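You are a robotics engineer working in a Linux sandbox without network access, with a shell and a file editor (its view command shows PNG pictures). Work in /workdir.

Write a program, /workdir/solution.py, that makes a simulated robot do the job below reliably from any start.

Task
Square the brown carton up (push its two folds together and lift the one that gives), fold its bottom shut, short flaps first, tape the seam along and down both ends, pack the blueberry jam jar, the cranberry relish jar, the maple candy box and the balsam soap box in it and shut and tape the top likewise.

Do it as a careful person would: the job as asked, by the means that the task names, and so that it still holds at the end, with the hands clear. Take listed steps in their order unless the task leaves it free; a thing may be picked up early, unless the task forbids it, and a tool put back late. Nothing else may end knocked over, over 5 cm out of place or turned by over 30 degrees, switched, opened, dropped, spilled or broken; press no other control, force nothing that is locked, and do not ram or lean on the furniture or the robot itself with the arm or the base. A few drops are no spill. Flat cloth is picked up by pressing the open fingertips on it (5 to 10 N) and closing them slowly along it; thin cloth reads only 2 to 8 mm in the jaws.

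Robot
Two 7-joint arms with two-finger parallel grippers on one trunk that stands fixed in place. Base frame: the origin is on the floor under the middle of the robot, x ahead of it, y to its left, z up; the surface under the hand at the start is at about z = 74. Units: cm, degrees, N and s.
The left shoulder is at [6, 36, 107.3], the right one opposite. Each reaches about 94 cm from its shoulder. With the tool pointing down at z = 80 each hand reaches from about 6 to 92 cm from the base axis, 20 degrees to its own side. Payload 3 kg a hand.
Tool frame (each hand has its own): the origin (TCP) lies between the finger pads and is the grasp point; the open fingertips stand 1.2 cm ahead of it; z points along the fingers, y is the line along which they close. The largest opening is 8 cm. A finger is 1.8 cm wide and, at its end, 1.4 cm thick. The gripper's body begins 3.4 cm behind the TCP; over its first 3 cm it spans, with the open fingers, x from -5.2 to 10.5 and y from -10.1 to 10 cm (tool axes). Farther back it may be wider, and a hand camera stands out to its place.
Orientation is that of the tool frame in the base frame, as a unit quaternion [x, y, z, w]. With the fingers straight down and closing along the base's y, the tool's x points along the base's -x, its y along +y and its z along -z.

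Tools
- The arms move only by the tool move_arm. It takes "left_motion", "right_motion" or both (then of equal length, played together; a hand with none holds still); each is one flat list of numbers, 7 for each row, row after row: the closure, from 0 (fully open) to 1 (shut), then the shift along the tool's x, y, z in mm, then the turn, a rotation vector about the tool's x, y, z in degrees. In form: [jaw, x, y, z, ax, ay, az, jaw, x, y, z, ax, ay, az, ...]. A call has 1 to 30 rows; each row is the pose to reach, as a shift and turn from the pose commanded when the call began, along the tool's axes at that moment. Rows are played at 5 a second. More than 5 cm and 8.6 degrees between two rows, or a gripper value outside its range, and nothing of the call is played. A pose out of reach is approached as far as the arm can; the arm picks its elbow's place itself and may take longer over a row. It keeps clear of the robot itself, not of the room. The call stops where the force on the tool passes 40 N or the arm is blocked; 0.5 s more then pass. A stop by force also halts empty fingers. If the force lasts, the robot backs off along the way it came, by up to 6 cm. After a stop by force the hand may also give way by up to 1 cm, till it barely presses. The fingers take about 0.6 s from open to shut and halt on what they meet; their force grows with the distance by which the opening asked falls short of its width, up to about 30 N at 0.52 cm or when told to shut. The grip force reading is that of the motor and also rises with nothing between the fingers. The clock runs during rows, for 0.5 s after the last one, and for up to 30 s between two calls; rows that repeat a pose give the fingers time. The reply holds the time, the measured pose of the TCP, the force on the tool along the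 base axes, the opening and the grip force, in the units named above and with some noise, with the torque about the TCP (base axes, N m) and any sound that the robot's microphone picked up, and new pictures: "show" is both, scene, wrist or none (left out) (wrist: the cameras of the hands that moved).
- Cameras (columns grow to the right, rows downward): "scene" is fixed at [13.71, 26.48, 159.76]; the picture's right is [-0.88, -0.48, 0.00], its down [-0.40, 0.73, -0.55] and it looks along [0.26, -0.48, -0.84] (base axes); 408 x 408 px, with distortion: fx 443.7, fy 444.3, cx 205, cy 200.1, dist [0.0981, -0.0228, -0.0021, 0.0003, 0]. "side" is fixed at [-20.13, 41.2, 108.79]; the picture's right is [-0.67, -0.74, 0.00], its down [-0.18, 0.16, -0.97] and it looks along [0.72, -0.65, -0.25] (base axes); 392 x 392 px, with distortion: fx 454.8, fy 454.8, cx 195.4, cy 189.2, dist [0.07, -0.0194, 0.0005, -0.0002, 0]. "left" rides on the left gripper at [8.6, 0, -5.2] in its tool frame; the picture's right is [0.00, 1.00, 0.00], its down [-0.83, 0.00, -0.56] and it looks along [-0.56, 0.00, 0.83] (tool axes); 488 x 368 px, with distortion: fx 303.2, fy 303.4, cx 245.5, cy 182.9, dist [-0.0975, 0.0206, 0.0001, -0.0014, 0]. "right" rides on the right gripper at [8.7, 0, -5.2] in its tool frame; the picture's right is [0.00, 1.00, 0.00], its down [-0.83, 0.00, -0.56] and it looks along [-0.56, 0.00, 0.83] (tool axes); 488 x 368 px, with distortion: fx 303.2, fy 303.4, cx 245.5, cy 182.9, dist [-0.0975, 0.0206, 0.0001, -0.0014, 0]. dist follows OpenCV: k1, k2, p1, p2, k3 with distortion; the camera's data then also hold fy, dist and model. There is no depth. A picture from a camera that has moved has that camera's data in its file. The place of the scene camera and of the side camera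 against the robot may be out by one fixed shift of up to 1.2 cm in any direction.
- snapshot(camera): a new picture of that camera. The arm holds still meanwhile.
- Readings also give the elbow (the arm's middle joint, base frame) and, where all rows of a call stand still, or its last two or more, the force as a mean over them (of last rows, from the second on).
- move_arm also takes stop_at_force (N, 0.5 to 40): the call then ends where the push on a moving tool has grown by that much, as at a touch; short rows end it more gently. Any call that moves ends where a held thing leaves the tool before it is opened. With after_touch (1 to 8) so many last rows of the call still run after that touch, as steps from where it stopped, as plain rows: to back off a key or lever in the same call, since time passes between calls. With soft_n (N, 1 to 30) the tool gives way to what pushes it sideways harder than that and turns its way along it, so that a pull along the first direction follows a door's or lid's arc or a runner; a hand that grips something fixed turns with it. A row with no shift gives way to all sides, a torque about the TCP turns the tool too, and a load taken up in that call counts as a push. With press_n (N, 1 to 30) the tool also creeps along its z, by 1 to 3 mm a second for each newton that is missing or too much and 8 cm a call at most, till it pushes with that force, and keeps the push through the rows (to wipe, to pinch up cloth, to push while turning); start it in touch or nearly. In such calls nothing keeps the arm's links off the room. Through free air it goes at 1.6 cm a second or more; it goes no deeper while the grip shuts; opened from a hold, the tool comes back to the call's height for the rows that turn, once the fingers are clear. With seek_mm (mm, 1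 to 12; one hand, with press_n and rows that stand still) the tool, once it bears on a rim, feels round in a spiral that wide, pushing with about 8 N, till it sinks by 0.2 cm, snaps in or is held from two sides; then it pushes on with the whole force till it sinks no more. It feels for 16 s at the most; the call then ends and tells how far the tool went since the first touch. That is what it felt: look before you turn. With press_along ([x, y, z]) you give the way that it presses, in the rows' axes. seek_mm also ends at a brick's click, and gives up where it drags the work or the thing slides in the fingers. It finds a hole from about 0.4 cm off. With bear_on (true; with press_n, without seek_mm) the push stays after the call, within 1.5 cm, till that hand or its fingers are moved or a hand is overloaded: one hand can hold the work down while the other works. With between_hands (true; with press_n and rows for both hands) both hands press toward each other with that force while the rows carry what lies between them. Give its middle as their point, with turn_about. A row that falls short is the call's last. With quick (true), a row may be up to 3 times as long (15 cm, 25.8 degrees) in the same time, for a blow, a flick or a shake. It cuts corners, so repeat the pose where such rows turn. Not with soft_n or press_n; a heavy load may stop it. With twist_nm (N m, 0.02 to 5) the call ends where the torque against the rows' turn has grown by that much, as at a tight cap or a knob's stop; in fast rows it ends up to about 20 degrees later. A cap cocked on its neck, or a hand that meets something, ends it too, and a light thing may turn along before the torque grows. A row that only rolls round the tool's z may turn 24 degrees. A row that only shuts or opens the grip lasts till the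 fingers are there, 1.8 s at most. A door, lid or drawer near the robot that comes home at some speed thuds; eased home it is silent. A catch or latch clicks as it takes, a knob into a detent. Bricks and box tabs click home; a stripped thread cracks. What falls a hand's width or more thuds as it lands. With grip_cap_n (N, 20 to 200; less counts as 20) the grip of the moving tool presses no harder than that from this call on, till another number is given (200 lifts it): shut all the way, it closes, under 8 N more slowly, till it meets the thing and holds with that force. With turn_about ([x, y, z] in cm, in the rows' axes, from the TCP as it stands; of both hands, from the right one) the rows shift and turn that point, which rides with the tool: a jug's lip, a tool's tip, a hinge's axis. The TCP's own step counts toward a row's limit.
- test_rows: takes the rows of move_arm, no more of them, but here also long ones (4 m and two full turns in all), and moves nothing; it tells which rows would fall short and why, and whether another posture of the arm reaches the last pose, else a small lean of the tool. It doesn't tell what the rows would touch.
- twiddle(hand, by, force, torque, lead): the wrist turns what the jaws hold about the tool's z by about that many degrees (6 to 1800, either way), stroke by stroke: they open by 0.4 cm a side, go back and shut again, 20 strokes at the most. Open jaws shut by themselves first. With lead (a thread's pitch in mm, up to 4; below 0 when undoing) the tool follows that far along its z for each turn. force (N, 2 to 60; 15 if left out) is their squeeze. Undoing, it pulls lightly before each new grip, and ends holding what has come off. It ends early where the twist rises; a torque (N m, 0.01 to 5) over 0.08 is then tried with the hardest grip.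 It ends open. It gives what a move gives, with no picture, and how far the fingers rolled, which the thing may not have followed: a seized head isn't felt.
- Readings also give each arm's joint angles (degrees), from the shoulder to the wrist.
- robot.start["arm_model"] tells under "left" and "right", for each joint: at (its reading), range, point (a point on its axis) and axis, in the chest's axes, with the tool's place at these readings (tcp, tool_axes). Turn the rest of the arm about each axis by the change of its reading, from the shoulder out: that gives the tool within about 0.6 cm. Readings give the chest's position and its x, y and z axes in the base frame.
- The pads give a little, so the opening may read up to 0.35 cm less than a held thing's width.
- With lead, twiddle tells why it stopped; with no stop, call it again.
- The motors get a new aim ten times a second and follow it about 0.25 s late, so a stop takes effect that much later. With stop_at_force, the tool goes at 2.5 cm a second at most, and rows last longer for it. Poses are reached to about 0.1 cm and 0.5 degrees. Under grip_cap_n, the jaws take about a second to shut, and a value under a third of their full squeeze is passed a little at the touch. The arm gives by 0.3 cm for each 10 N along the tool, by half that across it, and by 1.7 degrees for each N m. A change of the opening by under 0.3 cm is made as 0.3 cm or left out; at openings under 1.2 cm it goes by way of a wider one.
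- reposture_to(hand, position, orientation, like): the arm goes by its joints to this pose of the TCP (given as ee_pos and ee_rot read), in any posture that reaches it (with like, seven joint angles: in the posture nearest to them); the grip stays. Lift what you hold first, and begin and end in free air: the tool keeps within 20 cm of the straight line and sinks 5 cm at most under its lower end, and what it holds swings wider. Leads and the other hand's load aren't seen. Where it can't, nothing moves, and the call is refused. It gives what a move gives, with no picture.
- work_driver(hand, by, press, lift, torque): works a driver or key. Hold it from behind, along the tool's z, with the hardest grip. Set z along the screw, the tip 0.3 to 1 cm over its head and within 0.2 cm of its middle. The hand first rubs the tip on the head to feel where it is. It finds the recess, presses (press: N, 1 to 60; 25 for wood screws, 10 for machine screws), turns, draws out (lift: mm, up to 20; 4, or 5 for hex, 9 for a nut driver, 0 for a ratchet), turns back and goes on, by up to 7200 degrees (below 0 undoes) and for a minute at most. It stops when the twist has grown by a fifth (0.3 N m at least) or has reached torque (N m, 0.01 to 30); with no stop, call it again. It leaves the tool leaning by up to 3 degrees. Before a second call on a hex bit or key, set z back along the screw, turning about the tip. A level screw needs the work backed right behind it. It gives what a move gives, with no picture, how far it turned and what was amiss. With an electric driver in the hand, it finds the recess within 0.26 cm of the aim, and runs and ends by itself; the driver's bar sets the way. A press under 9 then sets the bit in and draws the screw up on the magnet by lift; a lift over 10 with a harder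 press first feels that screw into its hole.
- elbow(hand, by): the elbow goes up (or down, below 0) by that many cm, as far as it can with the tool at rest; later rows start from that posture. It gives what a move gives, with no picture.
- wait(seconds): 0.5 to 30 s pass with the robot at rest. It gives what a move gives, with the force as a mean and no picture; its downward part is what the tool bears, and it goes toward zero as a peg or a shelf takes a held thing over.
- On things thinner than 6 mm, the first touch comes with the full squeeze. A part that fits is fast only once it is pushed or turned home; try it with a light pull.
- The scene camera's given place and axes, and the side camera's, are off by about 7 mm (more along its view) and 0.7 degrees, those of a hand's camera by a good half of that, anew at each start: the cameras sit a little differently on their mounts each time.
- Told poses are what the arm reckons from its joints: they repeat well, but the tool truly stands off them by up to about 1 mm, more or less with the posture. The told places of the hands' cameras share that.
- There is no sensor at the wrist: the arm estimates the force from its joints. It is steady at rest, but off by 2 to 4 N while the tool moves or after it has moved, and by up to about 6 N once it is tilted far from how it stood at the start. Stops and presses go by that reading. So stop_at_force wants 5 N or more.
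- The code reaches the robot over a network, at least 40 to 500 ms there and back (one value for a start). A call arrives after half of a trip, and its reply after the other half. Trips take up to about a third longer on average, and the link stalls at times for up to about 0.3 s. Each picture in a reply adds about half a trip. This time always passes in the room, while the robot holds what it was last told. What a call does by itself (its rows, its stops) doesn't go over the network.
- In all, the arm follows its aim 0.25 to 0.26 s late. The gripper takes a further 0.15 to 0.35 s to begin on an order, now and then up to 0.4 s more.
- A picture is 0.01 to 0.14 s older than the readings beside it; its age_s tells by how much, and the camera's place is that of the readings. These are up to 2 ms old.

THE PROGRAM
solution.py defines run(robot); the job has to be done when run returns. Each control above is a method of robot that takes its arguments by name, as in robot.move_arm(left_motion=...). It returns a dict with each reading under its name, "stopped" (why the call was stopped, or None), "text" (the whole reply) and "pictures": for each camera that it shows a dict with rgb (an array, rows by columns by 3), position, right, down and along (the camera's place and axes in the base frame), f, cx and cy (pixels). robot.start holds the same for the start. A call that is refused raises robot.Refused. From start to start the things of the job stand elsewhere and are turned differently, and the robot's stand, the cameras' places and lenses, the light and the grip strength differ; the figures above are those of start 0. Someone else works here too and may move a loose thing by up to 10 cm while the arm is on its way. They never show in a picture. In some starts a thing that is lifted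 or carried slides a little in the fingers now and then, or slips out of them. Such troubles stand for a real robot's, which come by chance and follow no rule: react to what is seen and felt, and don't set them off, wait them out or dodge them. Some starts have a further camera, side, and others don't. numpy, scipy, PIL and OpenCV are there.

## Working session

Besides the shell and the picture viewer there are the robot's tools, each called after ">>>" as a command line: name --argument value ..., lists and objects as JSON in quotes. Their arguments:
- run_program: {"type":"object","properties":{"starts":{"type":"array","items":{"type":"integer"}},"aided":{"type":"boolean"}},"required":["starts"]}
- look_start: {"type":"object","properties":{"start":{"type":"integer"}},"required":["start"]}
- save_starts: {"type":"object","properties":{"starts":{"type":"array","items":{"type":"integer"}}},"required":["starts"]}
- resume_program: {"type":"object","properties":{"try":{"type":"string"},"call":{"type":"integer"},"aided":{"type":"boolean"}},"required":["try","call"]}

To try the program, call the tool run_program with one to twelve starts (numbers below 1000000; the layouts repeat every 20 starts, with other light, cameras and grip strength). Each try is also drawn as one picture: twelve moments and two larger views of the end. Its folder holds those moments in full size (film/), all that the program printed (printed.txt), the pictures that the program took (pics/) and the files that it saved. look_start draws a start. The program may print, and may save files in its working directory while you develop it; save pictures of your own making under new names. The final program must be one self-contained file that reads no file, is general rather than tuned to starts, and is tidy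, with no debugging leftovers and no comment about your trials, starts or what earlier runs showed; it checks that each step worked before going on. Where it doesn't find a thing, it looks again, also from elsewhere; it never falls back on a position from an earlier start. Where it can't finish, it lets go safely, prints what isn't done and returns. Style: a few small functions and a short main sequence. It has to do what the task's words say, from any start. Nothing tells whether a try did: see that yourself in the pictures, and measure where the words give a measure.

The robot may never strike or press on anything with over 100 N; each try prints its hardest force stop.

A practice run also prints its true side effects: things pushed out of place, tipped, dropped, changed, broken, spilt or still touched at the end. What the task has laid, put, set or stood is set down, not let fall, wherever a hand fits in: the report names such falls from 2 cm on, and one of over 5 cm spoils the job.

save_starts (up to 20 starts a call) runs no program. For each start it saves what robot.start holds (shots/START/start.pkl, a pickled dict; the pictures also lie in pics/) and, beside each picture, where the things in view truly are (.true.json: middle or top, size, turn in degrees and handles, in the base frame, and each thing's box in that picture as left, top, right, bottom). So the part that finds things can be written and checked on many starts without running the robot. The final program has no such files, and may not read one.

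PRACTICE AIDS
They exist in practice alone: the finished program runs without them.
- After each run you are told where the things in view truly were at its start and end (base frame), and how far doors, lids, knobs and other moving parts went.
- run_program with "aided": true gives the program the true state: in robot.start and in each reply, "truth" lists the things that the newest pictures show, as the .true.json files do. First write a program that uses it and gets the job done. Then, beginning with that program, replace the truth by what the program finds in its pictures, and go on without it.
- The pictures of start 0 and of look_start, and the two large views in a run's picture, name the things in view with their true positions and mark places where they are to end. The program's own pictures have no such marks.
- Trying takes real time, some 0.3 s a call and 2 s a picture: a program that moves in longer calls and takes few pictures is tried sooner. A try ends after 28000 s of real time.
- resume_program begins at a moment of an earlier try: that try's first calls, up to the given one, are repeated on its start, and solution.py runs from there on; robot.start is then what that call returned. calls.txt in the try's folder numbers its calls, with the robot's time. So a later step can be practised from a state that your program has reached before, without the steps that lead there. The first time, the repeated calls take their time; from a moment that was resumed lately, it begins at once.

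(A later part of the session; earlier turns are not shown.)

```bash
cd /workdir; cat src/p0.py src/p1.py src/p2.py
```

```text
"""Sets a flat carton up, tapes its bottom, packs four goods in it and tapes its top.

Units are cm, degrees and N, in the robot's base frame.
"""
from collections import namedtuple
from contextlib import suppress
from itertools import zip_longest

import cv2
import numpy as np
from scipy import ndimage
from scipy.spatial.transform import Rotation

X, Y, Z = np.eye(3)
HANDS = ('left', 'right')
SIDE = {'left': -1, 'right': 1}     # the end of the carton that each hand works at
TABLE = 74.0


class Trouble(Exception):
    """A step did not work."""


class Slip(Trouble):
    """What was carried has slid in the fingers, or has left them and fallen."""

    def __init__(self, name, fallen):
        super().__init__(f'the {name} slipped')
        self.name, self.fallen = name, fallen


# ---------------------------------------------------------------- geometry

def vec(*values):
    return np.array(values, float)


def sin(angle):
    return np.sin(np.radians(angle))


def cos(angle):
    return np.cos(np.radians(angle))


def wrap(angle, period=360):
    return (angle + period / 2) % period - period / 2


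def norm(v):
    return float(np.linalg.norm(v))


def heading(yaw):
    return vec(cos(yaw), sin(yaw), 0)


def at_height(point, z):
    return vec(point[0], point[1], z)


def turn(axis, angle):
    return Rotation.from_rotvec(axis / norm(axis) * np.radians(angle)).as_matrix()


def rotvec(R):
    return np.degrees(Rotation.from_matrix(R).as_rotvec())


def tool_axes(z, x):
    """The orientation with the fingers along z and the camera's side toward x."""
    z = z / norm(z)
    y = np.cross(z, x)
    y /= norm(y)
    return np.column_stack([np.cross(y, z), y, z])


def pitched(yaw, pitch=0):
    """Fingers down, the camera's side toward yaw and raised by pitch."""
    return tool_axes(heading(yaw) * sin(pitch) - Z * cos(pitch), heading(yaw))


class Frame:
    """A carton's frame: s runs along it from its left end to its right, v across it away from the robot."""

    def __init__(self, place, z):
        self.place, self.z = place, z
        self.u, self.t = heading(place[2]), heading(place[2] + 90)

    def at(self, s, v, z=0):
        return at_height(self.place, self.z + z) + self.u * s + self.t * v


# ---------------------------------------------------------------- vision

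class View:
    """A picture with its camera and its colour masks."""

    def __init__(self, picture, gains, offset):
        self.axes = np.column_stack([picture[k] for k in ('right', 'down', 'along')])
        self.eye = vec(*picture['position']) + self.axes @ offset
        self.focal = vec(picture['f'], picture['fy'])
        self.middle = vec(picture['cx'], picture['cy'])
        self.dist = vec(*picture['dist'])
        rgb = cv2.GaussianBlur((picture['rgb'] * gains / 255).astype(np.float32), (0, 0), 0.8)
        hue, sat, light = cv2.split(cv2.cvtColor(rgb, cv2.COLOR_RGB2HSV))
        hue, self.sat, self.light = (hue + 60) % 360 - 60, sat, light
        self.tint = rgb / (rgb.sum(-1, keepdims=True) + 0.01)
        masks = {'warm': (hue > 11) & (hue < 80) & (sat > 0.05),
                 'red': (hue > -35) & (hue < 14) & (sat > np.where(light > 0.9, 0.13, 0.22)) & (sat * light > 0.04),
                 'green': (hue > 65) & (hue < 182) & (sat > 0.1)}
        masks = {k: cv2.morphologyEx(m.astype(np.float32), cv2.MORPH_CLOSE, np.ones((5, 5)))
                 for k, m in masks.items()}
        masks['table'] = ((hue > 178) & (hue < 280) & (sat > 0.06) & (light > 0.12)).astype(np.float32)
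        masks.update({'not ' + k: 1 - m for k, m in masks.items()})
        rows, columns = np.indices(hue.shape)
        fingers = (rows - self.middle[1] > 0.2 * self.focal[1]) & (abs(columns - self.middle[0]) > 0.3 * self.focal[0])
        masks['bare'] = masks['table'] * ~fingers
        self.masks = {k: cv2.GaussianBlur(m, (0, 0), 1.5) for k, m in masks.items()}

    def pixels(self, points):
        local = (points - self.eye) @ self.axes
        flat = np.clip(local[..., :2] / np.maximum(local[..., 2:], 1e-3), -1.5, 1.5)
        x, y = flat[..., 0], flat[..., 1]
        k1, k2, p1, p2, k3 = self.dist
        r = x * x + y * y
        gain = 1 + r * (k1 + r * (k2 + r * k3))
        bent = np.stack([x * gain + 2 * p1 * x * y + p2 * (r + 2 * x * x),
                         y * gain + 2 * p2 * x * y + p1 * (r + 2 * y * y)], -1)
        return (bent * self.focal + self.middle).astype(np.float32)

    def sample(self, image, points):
        """The image's values at a table of points in space; 0 outside the picture."""
        return cv2.remap(image, self.pixels(points), None, cv2.INTER_LINEAR)


def white_balance(picture):
    """Colour gains that take most of a camera's cast out, judged by the blue table top."""
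    rgb = cv2.blur(picture['rgb'], (5, 5)).reshape(-1, 3) + 1.0
    rgb = rgb[rgb.max(1) > 60]
    blue = rgb[:, 2] / rgb[:, 0]
    table = np.median(rgb[blue > np.quantile(blue, 0.7)], 0)
    return (vec(0.8, 1, 1.22) * table[1] / table) ** 0.6


# An outline has rows of x, y, z and the outward normal's x, y, in the thing's own frame.
Shape = namedtuple('Shape', 'outline colour around')


def disc(radius, z, x=0, y=0):
    return np.array([(x + radius * cos(a), y + radius * sin(a), z, cos(a), sin(a)) for a in range(0, 360, 15)])


def oblong(length, width, z, x=0, y=0):
    ends = [(x + s * length / 2, y + k * width, z, s, 0) for s in (-1, 1) for k in np.linspace(-0.4, 0.4, 7)]
    sides = [(x + k * length, y + s * width / 2, z, 0, s) for s in (-1, 1) for k in np.linspace(-0.44, 0.44, 9)]
    return np.array(ends + sides)


def placed(points, places):
    """Points of a thing in the base frame, for each place (x, y, yaw, shear)."""
    x, y, yaw, shear = np.atleast_2d(places).T[:, :, None]
    u = np.stack([cos(yaw), sin(yaw), 0 * yaw], -1)
    v = np.stack([-sin(yaw + shear), cos(yaw + shear), 0 * yaw], -1)
    return np.stack([x, y, 0 * x], -1) + u * points[:, :1] + v * points[:, 1:2] + Z * points[:, 2:3]


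def match(views, shape, places, margin=0.5):
    """For each place, the share of the outline that has the thing's colour inside and its surroundings' outside."""
    points, step = shape.outline[:, :3], np.c_[shape.outline[:, 3:], np.zeros(len(shape.outline))] * margin
    inside, outside = placed(points - step, places), placed(points + step, places)
    seen = [v.sample(v.masks[shape.colour], inside) * v.sample(v.masks[shape.around], outside) for v in views]
    return np.max(seen, 0).mean(1)


def fit(views, shape, guess, spread, taken=(), slack=0.8, coarse=3):
    """The place within about spread of guess, and off the taken points, that matches best, and its match."""
    random = np.random.default_rng(0)
    size = np.abs(shape.outline[:, :2]).max()
    places = guess + random.uniform(-1, 1, (12000, 4)) * spread
    for margin in np.geomspace(min(size / 2, coarse), slack / 2, 10):
        score = match(views, shape, places, margin)
        for point in taken:
            score[np.hypot(*(places[:, :2] - point[:2]).T) < 4.5] = 0
        best = places[np.argsort(-score)[:40]]
        scatter = np.minimum(spread, vec(1, 1, 60 / size, 60 / size) * margin)
        places = best.repeat(25, 0) + random.normal(size=(1000, 4)) * scatter * random.random((1000, 1)) ** 2
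    return best[0], match(views, shape, best[0], slack)[0]


# ---------------------------------------------------------------- the arms

# A pose of a tool; what is left out stays as it is.
Pose = namedtuple('Pose', 'p R jaw', defaults=(None, None, None))
CAMERA = vec(8.65, 0, -5.2)         # a wrist camera's place in its tool's frame
ASIDE = {'left': vec(46, 22, 110), 'right': vec(46, -56, 110)}
ELBOW_UP = {'left': (20, 15, 10, 115, 0, 65, 0), 'right': (-20, -15, -10, 115, 0, 65, 0)}


def raised(pose, by):
    return pose._replace(p=pose.p + Z * by)


def azimuth(hand, point):
    """The direction from the hand's shoulder to a point."""
    return np.degrees(np.arctan2(point[1] + 36 * SIDE[hand], point[0] - 6))


def camera_at(eye, yaw=180, pitch=34):
    """The pose that puts the wrist camera at eye; with this pitch it looks straight down."""
    R = pitched(yaw, pitch)
    return Pose(eye - R @ CAMERA, R, 0)


def from_above(rig, eye):
    return rig.look('right', eye, azimuth('right', eye) + 150)


class Rig:
    """Moves the two tools through poses in the base frame and takes pictures with them."""

    def __init__(self, robot):
        self.robot, self.state = robot, robot.start
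        self.aim = {h: self.measured(h, 0) for h in HANDS}
        self.gains, self.offset = {}, {h: np.zeros(3) for h in HANDS}
        self.seen, self.heard = None, ''

    def measured(self, hand, jaw):
        return Pose(vec(*self.state[hand + '_ee_pos']), Rotation.from_quat(self.state[hand + '_ee_rot']).as_matrix(), jaw)

    def force(self, hand):
        return vec(*self.state[hand + '_contact_force'])

    def opening(self, hand):
        return self.state[hand + '_opening']

    def rows(self, ways, step, swing):
        """Cuts the hands' ways into rows of at most step cm and swing degrees, in time with each other."""
        rows = {h: [self.aim[h]] for h in ways}
        for goals in zip_longest(*ways.values(), fillvalue=Pose()):
            legs = {h: (rows[h][-1], Pose(*(a if b is None else b for a, b in zip(rows[h][-1], goal))))
                    for h, goal in zip(ways, goals)}
            count = 1 + int(max(max(norm(b.p - a.p) / step, norm(rotvec(a.R.T @ b.R)) / swing) for a, b in legs.values()))
            for h, (a, b) in legs.items():
                spin = Rotation.from_matrix(a.R.T @ b.R).as_rotvec()
                rows[h] += [Pose(a.p + (b.p - a.p) * k, a.R @ Rotation.from_rotvec(spin * k).as_matrix(),
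                                 a.jaw + (b.jaw - a.jaw) * k) for k in np.arange(1, count + 1) / count]
        return {h: r[1:] for h, r in rows.items()}

    def play(self, rows, options):
        """Plays up to 30 rows. Returns why they were not carried out in full, or None."""
        motions = {}
        for h, poses in rows.items():
            p, R, _ = self.aim[h]
            motions[h + '_motion'] = [float(v) for q in poses for v in (q.jaw, *(R.T @ (q.p - p) * 10), *rotvec(R.T @ q.R))]
        try:
            self.state = self.robot.move_arm(**motions, **options)
        except self.robot.Refused as why:
            return f'a move was refused: {why}'
        self.aim.update({h: poses[-1] for h, poses in rows.items()})
        lines = self.state['text'].split('\n')
        self.heard += ''.join(line for line in lines if line.startswith('heard'))
        problem = self.state['stopped']
        for h in HANDS:
            now = self.measured(h, self.aim[h].jaw)
            short = [line for line in lines if line.startswith(h + ' hand out of reach')]
            if short and (norm(now.p - self.aim[h].p) > 1 or norm(rotvec(now.R.T @ self.aim[h].R)) > 5):
                problem = problem or short[0]
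            if short or (self.state['stopped'] and (h in rows or 'measured' in self.state['stopped'])):
                self.aim[h] = now
        return problem

    def attempt(self, ways, step=3.5, swing=8, **options):
        """Moves the hands along their ways. Returns why they did not get to the end, or None."""
        rows = self.rows(ways, step, swing)
        for first in range(0, len(rows[next(iter(ways))]), 30):
            problem = self.play({h: r[first:first + 30] for h, r in rows.items()}, options)
            if problem:
                return problem

    def move(self, ways, **options):
        problem = self.attempt(ways, **options)
        if problem:
            raise Trouble(problem)

    def go(self, hand, *way, **options):
        self.move({hand: way}, **options)

    def both(self, way, **options):
        """Moves both hands, each along way(hand)."""
        self.move({h: way(h) for h in HANDS}, **options)

    def here(self, hand, shift):
        return Pose(self.aim[hand].p + shift)

    def jaws(self, hands, jaw, force=200):
        for h in hands:
            self.aim[h] = self.aim[h]._replace(jaw=jaw)
        self.move({h: [Pose()] * 6 for h in hands}, grip_cap_n=force)

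    def wait(self, seconds):
        self.state = self.robot.wait(seconds=seconds)

    def swing(self, hand, pose, like=None):
        """Takes a hand through free air to a pose, by its joints and into a good posture; from higher up if need be."""
        for _ in range(4):
            with suppress(self.robot.Refused):
                self.state = self.robot.reposture_to(hand=hand, position=pose.p.tolist(), like=list(like or ELBOW_UP[hand]),
                                                     orientation=Rotation.from_matrix(pose.R).as_quat().tolist())
                break
            self.attempt({hand: [self.here(hand, vec(1, 0, 5))]})
        else:
            raise Trouble(f'the {hand} arm finds no way')
        self.aim[hand] = self.measured(hand, self.aim[hand].jaw)
        if self.state['stopped']:
            raise Trouble(self.state['stopped'])

    def resting(self, hand):
        return norm(self.aim[hand].p - ASIDE[hand]) < 0.5

    def rest(self, *hands):
        """Lifts hands over all things and puts them aside."""
        hands = [h for h in hands if not self.resting(h)]
        lifts = {h: [Pose(at_height(self.aim[h].p, max(self.aim[h].p[2], 107)))] for h in hands}
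        problem = lifts and self.attempt(lifts, step=4.5)
        if problem and min(self.aim[h].p[2] for h in hands) < (103 if self.state['stopped'] else 93):
            raise Trouble(problem)
        for h in hands:
            self.swing(h, Pose(ASIDE[h], pitched(180)))

    def view(self, hand):
        picture = self.robot.snapshot(camera=hand)['pictures'][hand]
        if hand not in self.gains:
            self.gains[hand] = white_balance(picture)
        self.seen = View(picture, self.gains[hand], self.offset[hand])
        return self.seen

    def look(self, hand, eye, yaw=180, pitch=34):
        """A picture from eye, or from as near to it as the arm gets."""
        self.attempt({hand: [camera_at(eye, yaw, pitch)]}, step=4.5)
        return self.view(hand)
```

```bash
cd /workdir; cat src/p3.py
```

```text
# ---------------------------------------------------------------- the things on the table

# discs (x, y, radius) cover a thing's footprint; width is where it is gripped.
Thing = namedtuple('Thing', 'shape discs top length width hand')
GUN = 'tape gun'
THINGS = {
    GUN: Thing(Shape(np.r_[disc(3.6, 79.7, 3.65, 0.9), oblong(13, 2.2, 78, -8.8, -1.8)], 'red', 'not red'),
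               vec((3.65, 0.9, 5.4), (13, -4, 2.6), (-14, -1.8, 1.6), (-10, -1.8, 1.6), (-5, -1.8, 1.6)), 79.8, 30.7, 2.2, 'right'),
    'maple candy box': Thing(Shape(oblong(9, 5, 77), 'warm', 'bare'), vec((-2.2, 0, 3), (2.2, 0, 3)), 77, 9, 5, 'left'),
    'balsam soap box': Thing(Shape(oblong(7.5, 4.8, 77), 'green', 'bare'), vec((-1.5, 0, 2.9), (1.5, 0, 2.9)), 77, 7.5, 4.8, 'left'),
    'cranberry relish jar': Thing(Shape(disc(2.7, 79.6), 'red', 'bare'), vec((0, 0, 2.7)), 79.6, 5.2, 5.2, 'left'),
    'blueberry jam jar': Thing(Shape(disc(2.7, 79.6), 'warm', 'bare'), vec((0, 0, 2.7)), 79.6, 5.2, 5.2, 'left'),
}
SHEET = Shape(oblong(37.2, 26.3, 74.9), 'warm', 'table')
ANYWHERE = vec(52, -15, 0, 0), vec(30, 58, 180, 0)
NEARBY = vec(13, 13, 180, 0)
# The table's plane in cells of 1 cm.
CELLS = np.stack(np.meshgrid(np.arange(10., 95), np.arange(-90., 55), [TABLE], indexing='ij'), -1)[:, :, 0]


def cells_under(place, first, last, half_width):
    frame = Frame(place, TABLE)
    s, v = ((CELLS - frame.at(0, 0)) @ axis for axis in (frame.u, frame.t))
    return (s > first) & (s < last) & (abs(v) < half_width)


def cells_near(name, place, margin):
    discs = THINGS[name].discs
    gaps = np.linalg.norm((CELLS[:, :, None] - placed(discs, place)[0])[..., :2], axis=-1) - discs[:, 2]
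    return gaps.min(-1) < margin


def room(cells, name, places):
    """How far a thing at each of these places stays from the marked cells."""
    discs = THINGS[name].discs
    index = np.moveaxis(placed(discs, places) - CELLS[0, 0], -1, 0)[:2]
    return (ndimage.map_coordinates(ndimage.distance_transform_edt(~cells), index, order=1) - discs[:, 2]).min(1)


def survey(rig, hands=HANDS):
    """Pictures of the whole table."""
    views = []
    for x, pitch in ((44, 34), (54, 14)):
        rig.attempt({h: [camera_at(vec(x, {'left': 10, 'right': -44}[h], 120), 180, pitch)] for h in hands}, step=4.5)
        views += [rig.view(h) for h in hands]
    return views


def find_sheet(views, guess, spread):
    """The flat carton's place, with the slots of its upper layer toward its left end, or None."""
    place, score = fit(views, SHEET, guess, spread)
    grid = np.array([(s, v, 74.8) for v in (-11, -9, -7, 7, 9, 11) for s in np.arange(-5, -2, 0.1)])
    dark = []
    for flip in (0, 180):
        light = [v.sample(v.light, placed(grid, place + vec(0, 0, flip, 0))).reshape(6, -1) for v in views]
        dark.append(np.median(np.vstack([1 - (a.min(1) + 0.01) / (np.median(a, 1) + 0.01) for a in light]), 1).max())
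    place[2] = wrap(place[2] + 180 * np.argmax(dark) + 90) - 90
    return place if score > 0.4 else None


class Scene:
    """What is known of the table and the things on it."""

    def __init__(self):
        self.places = {}            # of the gun and the goods
        self.carton = self.work = None      # the carton's place, and where it is folded and taped
        self.edge = self.free = None        # the table's near edge and its bare cells
        self.held = self.grasp = None       # what is carried, and the pose in which it was gripped
        self.gun_home = None        # where the gun belongs, while it is elsewhere

    def others(self, name):
        return {other: place for other, place in self.places.items() if other != name}

    def taken(self, name):
        return [point for other, place in self.others(name).items() for point in placed(THINGS[other].discs, place)[0]]

    def search(self, rig, name, views=()):
        """Finds a thing anywhere on the table, from new viewpoints where these views do not show it."""
        hand = THINGS[name].hand
        for eye in (None, vec(46, 20, 118), vec(62, 4, 118), vec(38, 0, 118), vec(60, 26, 118)):
            if eye is not None:
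                eye = eye if hand == 'left' else vec(eye[0], -eye[1] - 36, eye[2])
                views = [rig.look(hand, eye, azimuth(hand, eye) + 120)]
            if views:
                place, score = fit(views, THINGS[name].shape, *ANYWHERE, self.taken(name), slack=1.2)
                if score > 0.6:
                    self.places[name] = place
                    return
        raise Trouble(f'the {name} is not in sight')

    def inspect(self, rig, name, bearing=100):
        """Looks straight down at a thing, following it if it has been moved. Returns the view."""
        thing, from_aside = THINGS[name], False
        for _ in range(6):
            guess = self.places[name]
            eye = Frame(guess, 105).at(-8 * from_aside, -3 * from_aside)
            view = rig.look(thing.hand, eye, azimuth(thing.hand, eye) + bearing)
            place, score = fit([view], thing.shape, guess, NEARBY, self.taken(name))
            if score < 0.6:
                from_aside = not from_aside         # glare can bleach its top
                if not from_aside:
                    self.search(rig, name)
                continue
            self.places[name] = place
            if norm((place - guess)[:2]) < 3:
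                return view
        raise Trouble(f'the {name} is not to be made out')

    def calibrate(self, rig, name):
        """Finds how far a wrist camera is out sideways, by seeing one thing from two directions."""
        hand = THINGS[name].hand
        for _ in range(3):
            seen = [(self.inspect(rig, name, bearing).axes[:2, :2], self.places[name][:2]) for bearing in (140, 60)]
            error = np.linalg.solve(seen[0][0] - seen[1][0], seen[0][1] - seen[1][1])
            if norm(error) < 1.3:
                rig.offset[hand][:2] -= error
                self.places[name][:2] -= seen[1][0] @ error
                return
        raise Trouble(f'the {hand} camera sees the {name} in two places')


def look_round(rig, scene):
    """Finds the things, maps the table and chooses the work place."""
    rig.rest(*HANDS)
    views = survey(rig)
    scene.carton = find_sheet(views, *ANYWHERE)
    if scene.carton is None:
        views += [rig.look(h, vec(50, -18 * SIDE[h] - 10, 126), 150) for h in HANDS]
        scene.carton = find_sheet(views, *ANYWHERE)
    if scene.carton is None:
        raise Trouble('the flat carton is not in sight')
    for name in THINGS:
        scene.search(rig, name, views)
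    bare = np.max([v.sample(v.masks['bare'], CELLS) for v in views], 0) > 0.5
    bare |= cells_under(scene.carton, -19, 19, 13.5) & (bare.sum(1) > 25)[:, None]
    scene.edge = CELLS[np.flatnonzero(bare[:45].sum(1) < 30).max(initial=0), 0, 0] + 0.5
    for name, place in scene.places.items():
        bare |= cells_near(name, place, 2.5)
    scene.free = ndimage.binary_closing(bare, iterations=2) & (CELLS[..., 0] > scene.edge)
    scene.calibrate(rig, GUN)
    scene.calibrate(rig, min(scene.others(GUN), key=lambda name: norm(scene.places[name][:2] - (45, 15))))
    scene.work = work_place(scene.edge)


def work_place(edge):
    """Where both arms reach the standing carton well, clear of the table's edge and of each other."""
    return vec(42.3, -25, -111, 0) + max(0, edge - 36.8) * vec(1, -1, -1.4, 0)


def work_zone(place):
    """The room that the carton's flaps need, the hands at its ends, and the wrist that takes the gun up beside it."""
    return cells_under(place, -19, 19, 15) | cells_under(place, 0, 27, 4) | cells_under(vec(42, place[1], -90), 0, 22, 21)


# ---------------------------------------------------------------- taking and setting down

def grasps(name, place, to_pack):
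    """Ways to grip a thing. Goods for packing are held so that the hand need not go deep into the carton."""
    thing = THINGS[name]
    if name == GUN:
        return [Pose(Frame(place, 76.7).at(-4.5, -1.8), pitched(place[2] + 180, -15), 0.4)]
    if 'jar' in name:
        return [Pose(at_height(place, 79.8), pitched(azimuth('left', place) + a, 18), 0) for a in (80, 50, 110, 20, 140)]
    yaws = sorted((place[2], place[2] + 180), key=lambda yaw: abs(wrap(yaw - azimuth('left', place) - 125)))
    back, pitch = (thing.length / 2 - 0.7, 35) if to_pack else (0, 0)
    return [Pose(at_height(place, 76.9) - heading(yaw) * back, pitched(yaw, pitch), 1 - (thing.width + 1.7) / 8) for yaw in yaws]


def clearance(scene, name, grasp):
    """How far the hand's low parts stay from the other things, counted up to 0.5 cm; less if the wrist leans off the table."""
    finger = 4 * (1 - grasp.jaw) + 0.7
    parts = [(0, -finger, 1.2, 1), (0, finger, 1.2, 1), (-4.4, 0, -3.4, 1.6), (-1.5, -7.5, -3.7, 2.5), (-1.5, 7.5, -3.7, 2.5)]
    wrist = at_height(grasp.p - grasp.R[:, 2] * 20, TABLE)
    behind = ~scene.free & (CELLS[..., 0] > scene.edge + 30)
    gaps = [-1 if behind[np.linalg.norm(CELLS - wrist, axis=-1) < 1].any() else 0.5]
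    for other, place in scene.others(name).items():
        for *local, radius in parts:
            point = grasp.p + grasp.R @ local
            if point[2] < THINGS[other].top + 0.8:
                discs = THINGS[other].discs
                gaps.append(min(np.linalg.norm((placed(discs, place)[0] - point)[:, :2], axis=1) - discs[:, 2]) - radius)
    return min(gaps)


def holds(rig, name):
    return abs(rig.opening(THINGS[name].hand) - THINGS[name].width) < 0.55


def take(rig, scene, name, to_pack=False):
    """Grips a thing and lifts it a little."""
    thing, hand = THINGS[name], THINGS[name].hand
    failures = 0
    for _ in range(6):
        scene.inspect(rig, name)
        options = sorted(grasps(name, scene.places[name], to_pack), key=lambda g: -round(clearance(scene, name, g), 1))
        grasp = options[failures % len(options)]
        if rig.attempt({hand: [raised(grasp, 14), raised(grasp, 7)]}):
            failures += 1
        elif match([rig.view(hand)], thing.shape, scene.places[name])[0] > 0.25:
            if rig.attempt({hand: [grasp]}, step=1, stop_at_force=14):
                failures += 1
            else:
                rig.jaws([hand], 1, 200 if name == GUN else 20)
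                if holds(rig, name) and not rig.attempt({hand: [Pose(grasp.p + Z * 2)]}, step=1) and holds(rig, name):
                    scene.held, scene.grasp = name, grasp
                    if name == GUN and scene.gun_home is None:
                        scene.gun_home = scene.places[GUN]
                    return
                rig.attempt({hand: [Pose(grasp.p)]}, step=1, stop_at_force=8)
                rig.jaws([hand], grasp.jaw)
        rig.attempt({hand: [rig.here(hand, Z * 9)]})
    raise Trouble(f'the {name} could not be gripped')


def carry(rig, scene, *way, step=2.5, swing=6):
    """Carries what is held along a way, and makes sure that it is still there."""
    name, hand = scene.held, THINGS[scene.held].hand
    problem = rig.attempt({hand: [pose._replace(jaw=1) for pose in way]}, step, swing)
    if problem:
        rig.wait(1)
    if not holds(rig, name):
        scene.held = None
        rig.jaws([hand], scene.grasp.jaw)
        rig.rest(hand)
        raise Slip(name, fallen=True)
    if problem:
        raise Trouble(problem)


def lower(rig, scene, pose):
    """Lowers what is held to a pose, or till it bears on something. Returns how far over the pose it ends."""
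    hand = THINGS[scene.held].hand
    rig.attempt({hand: [pose._replace(jaw=1)]}, step=0.4, stop_at_force=14)
    return rig.aim[hand].p[2] - pose.p[2]


def release(rig, scene, pose):
    hand = THINGS[scene.held].hand
    rig.jaws([hand], pose.jaw)
    scene.held = None
    rig.go(hand, rig.here(hand, Z * 4), Pose(at_height(pose.p, 97)), step=2.5)


def lay_down(rig, scene, place, height):
    """Carries what is held at some height to a place on the table and sets it down there."""
    name, grasp, old = scene.held, scene.grasp, scene.places[scene.held]
    spin = turn(Z, place[2] - old[2])
    goal = Pose(at_height(place, 0) + spin @ (grasp.p - at_height(old, 0)), spin @ grasp.R, grasp.jaw)
    carry(rig, scene, raised(goal, height), raised(goal, 3))
    lower(rig, scene, goal)
    release(rig, scene, goal)
    scene.places[name] = place
    if place is scene.gun_home:
        scene.gun_home = None


def take_back(rig, scene, *way_back):
    """Lays what sits badly in the jaws where it was taken from, so that it can be gripped anew."""
    name = scene.held
    carry(rig, scene, *way_back)
    lay_down(rig, scene, scene.places[name], 10)
    raise Slip(name, fallen=False)


def spare_place(scene, name, zone, wish):
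    """A place for a thing out of the zone: the one wished for, or else the nearest roomy one on the table."""
    if room(zone, name, wish)[0] > 0:
        return wish
    places = np.c_[CELLS[..., :2].reshape(-1, 2), np.tile(wish[2:], (CELLS[..., 0].size, 1))]
    reach = np.hypot(places[:, 0] - 6, places[:, 1] + 36 * SIDE[THINGS[name].hand])
    to_border = room(~scene.free, name, places)
    to_others = np.min([room(cells_near(*other, 0), name, places) for other in scene.others(name).items()], 0, initial=99)
    good = (reach > 40) & (reach < 72) & (to_border > 1.5) & (to_others > 2.5) & (room(zone, name, places) > 1)
    cost = np.hypot(*(places - wish)[:, :2].T) + 8 * np.maximum(0, 5.5 - to_others) + 4 * np.maximum(0, 5 - to_border)
    if not good.any():
        raise Trouble(f'there is no room to put the {name} aside')
    return places[good][cost[good].argmin()]


def put_aside(rig, scene, name, zone):
    if room(zone, name, scene.places[name])[0] <= 0:
        rig.rest('left' if name == GUN else 'right')
        take(rig, scene, name)
        carry(rig, scene, raised(scene.grasp, 7.5))
        lay_down(rig, scene, spare_place(scene, name, zone, scene.places[name]), 7.5)


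# ---------------------------------------------------------------- after a slip

# The gun's parts in the frame of its handle.
HANDLE = Shape(oblong(12.5, 2.8, 77.5), 'red', 'not red')
RIM = Shape(disc(5.35, 79.5, 12.45, 2.7)[2:9], 'not table', 'table')        # of the roll, hub up
TREAD = Shape(np.array([(12.5 + 5.35 * cos(a), 2.5 * side, 79.4 + 5.35 * sin(a), 0, side)
                        for side in (-1, 1) for a in range(30, 151, 15)]), 'warm', 'not warm')      # of the roll on edge


def find_handle(rig):
    """The place of the fallen gun's handle, heading for the roll."""
    for eye in (vec(40, -62, 124), vec(32, -72, 120), vec(54, -44, 126), vec(52, -8, 126), vec(36, -34, 128), vec(36, -4, 126)):
        place, score = fit([from_above(rig, eye)], HANDLE, vec(*eye[:2], 0, 0), vec(28, 28, 90, 0), slack=1.7, coarse=1.3)
        if score > 0.55:
            ahead = azimuth('right', place) + 150
            view = rig.look('right', at_height(place, 118), ahead + wrap(place[2] + 90 - ahead, 180))
            place, score = fit([view], HANDLE, place, vec(6, 6, 25, 0), slack=1.7, coarse=1.3)
            if score > 0.7:
                beyond = np.array([(x, y, 78) for x in range(7, 17) for y in range(-2, 3)])
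                hub, tape, plate = view.masks['red'], view.masks['warm'] * (view.sat > 0.62), view.light * (1 - view.sat)
                body = np.max([hub, tape, plate], 0)
                place[2] += 180 * view.sample(body, placed(beyond, [place, place + vec(0, 0, 180, 0)])).sum(1).argmax()
                return place
    raise Trouble(f'the {GUN} is not in sight')


def tip_gun(rig, place, old):
    """Takes the gun that stands on edge by its roll, carries it to its old place and tips it over, away from the carton."""
    spin = wrap(old[2] - place[2], 180)
    ahead = azimuth('right', place) + 200 - spin / 2
    yaw = ahead + wrap(place[2] - ahead, 180)
    grasp = Pose(Frame(place, 82.6).at(12.5, 0), pitched(yaw), 0)
    goal = Pose(Frame(old, 82.6).at(3.6, 0), turn(heading(old[2]), 45) @ pitched(yaw + spin))
    rig.swing('right', raised(grasp, 26))
    rig.go('right', grasp, step=1, stop_at_force=14)
    rig.jaws(['right'], 1)
    rig.attempt({'right': [Pose(grasp.p + Z * 1.5), Pose(goal.p + Z * 1.5, pitched(yaw + spin)), goal]}, step=1, swing=4)
    rig.jaws(['right'], 0)
    rig.go('right', rig.here('right', rig.aim['right'].R[:, 2] * -7), step=0.6)


def draw_clear(rig, scene, place):
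    """If the fallen gun lies too near the carton for a grip, presses on its roll and draws it away. Tells whether it did."""
    roll = Frame(place, 78.5).at(12, 0)
    cramped = cells_under(scene.carton + np.r_[heading(place[2]) * 16, 0], -23, 23, 19) | cells_under(scene.carton, -21, 21, 17)
    shifts = CELLS[~cramped & (ndimage.distance_transform_edt(scene.free) > 5)] - at_height(roll, TABLE)
    shift = min(shifts, key=norm)
    if norm(shift) > 2.5:
        rig.swing('right', Pose(roll + Z * 30, pitched(scene.carton[2] + 20, -8)))
        rig.attempt({'right': [Pose(roll, jaw=0.9)]}, step=1, stop_at_force=8)
        if rig.aim['right'].p[2] < 87.5:
            down = Z * np.clip((rig.force('right')[2] - 14) * 0.03, -0.5, 0.5)
            rig.attempt({'right': [rig.here('right', down), rig.here('right', down + shift)]}, step=1)
        rig.go('right', rig.here('right', Z * 4))
    return norm(shift) > 2.5


def hang_gun(rig, place, hub_up, skew):
    """Lifts the fallen gun by the end of its handle till it hangs, its hub away from the camera. Tells whether it does."""
    u = heading(place[2])
    grasp = Pose(at_height(place, 76.4) - u * (3.8 + 0.6 * hub_up), pitched(place[2] + 180 * hub_up + skew, 10), 0.3)
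    rig.swing('right', raised(grasp, 30))
    rig.go('right', grasp, step=1, stop_at_force=14)
    rig.jaws(['right'], 1, 20)
    if holds(rig, GUN):
        rig.attempt({'right': [Pose(grasp.p + u * out + Z * up) for out, up in ((2, 16), (7, 27), (10, 50))]}, step=2.5)
        rig.wait(1)
    return holds(rig, GUN)


def lay_from_hanging(rig, place):
    """Swings the hanging gun past plumb and lays it down."""
    u, yaw, end = heading(place[2]), place[2] + 180, Frame(place, 76.6).at(-13, -1.8)
    rig.swing('right', Pose(at_height(end + u * 12, 126), pitched(yaw)))
    rig.go('right', Pose(end + u * 12 + Z * 33, pitched(yaw, 30)), Pose(R=pitched(yaw, -15)), swing=5)
    rig.go('right', *[Pose(end + u * 18 * (1 - cos(a)) + Z * 29.5 * sin(a), pitched(yaw, -a / 5))
                      for a in (70, 55, 30, 10, 0)], step=1.2)


def right_gun(rig, scene):
    """Lays the fallen gun, hub up, about where it was taken from."""
    old = scene.places[GUN]
    for skew in (0, 0, 0, 12, -12, 0, 0):
        with suppress(Trouble):
            place = find_handle(rig)
            hub_up = match([rig.seen], RIM, place, 1.5)[0] > 0.5
            on_edge, score = fit([rig.seen], TREAD, place, vec(1.5, 1.5, 8, 0), slack=1.4, coarse=1.3)
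            DEV('gun', place, hub_up, score)
            if score > 0.8:
                tip_gun(rig, on_edge, old)
            elif hub_up and norm(Frame(place, 0).at(8.8, 3.8) - at_height(old, 0)) < 8 and abs(wrap(place[2] - old[2])) < 30:
                return
            elif not draw_clear(rig, scene, place) and hang_gun(rig, place, hub_up, skew):
                lay_from_hanging(rig, old)
        if holds(rig, GUN):
            rig.attempt({'right': [Pose(at_height(rig.aim['right'].p, 76.6))]}, step=1, stop_at_force=9)
        rig.attempt({'right': [Pose(jaw=0.3)] * 6})
        rig.rest('right')
    raise Trouble(f'the {GUN} cannot be taken up again')


def again(step, rig, scene, *arguments):
    """Does a step that carries something, and begins it anew where the thing slips out."""
    for _ in range(5):
        try:
            return step(rig, scene, *arguments)
        except Slip as slip:
            print(f'{slip}; it is taken up again')
            rig.rest(*HANDS)
            if slip.name == GUN and slip.fallen:
                right_gun(rig, scene)
                rig.rest('right')
    return step(rig, scene, *arguments)
```

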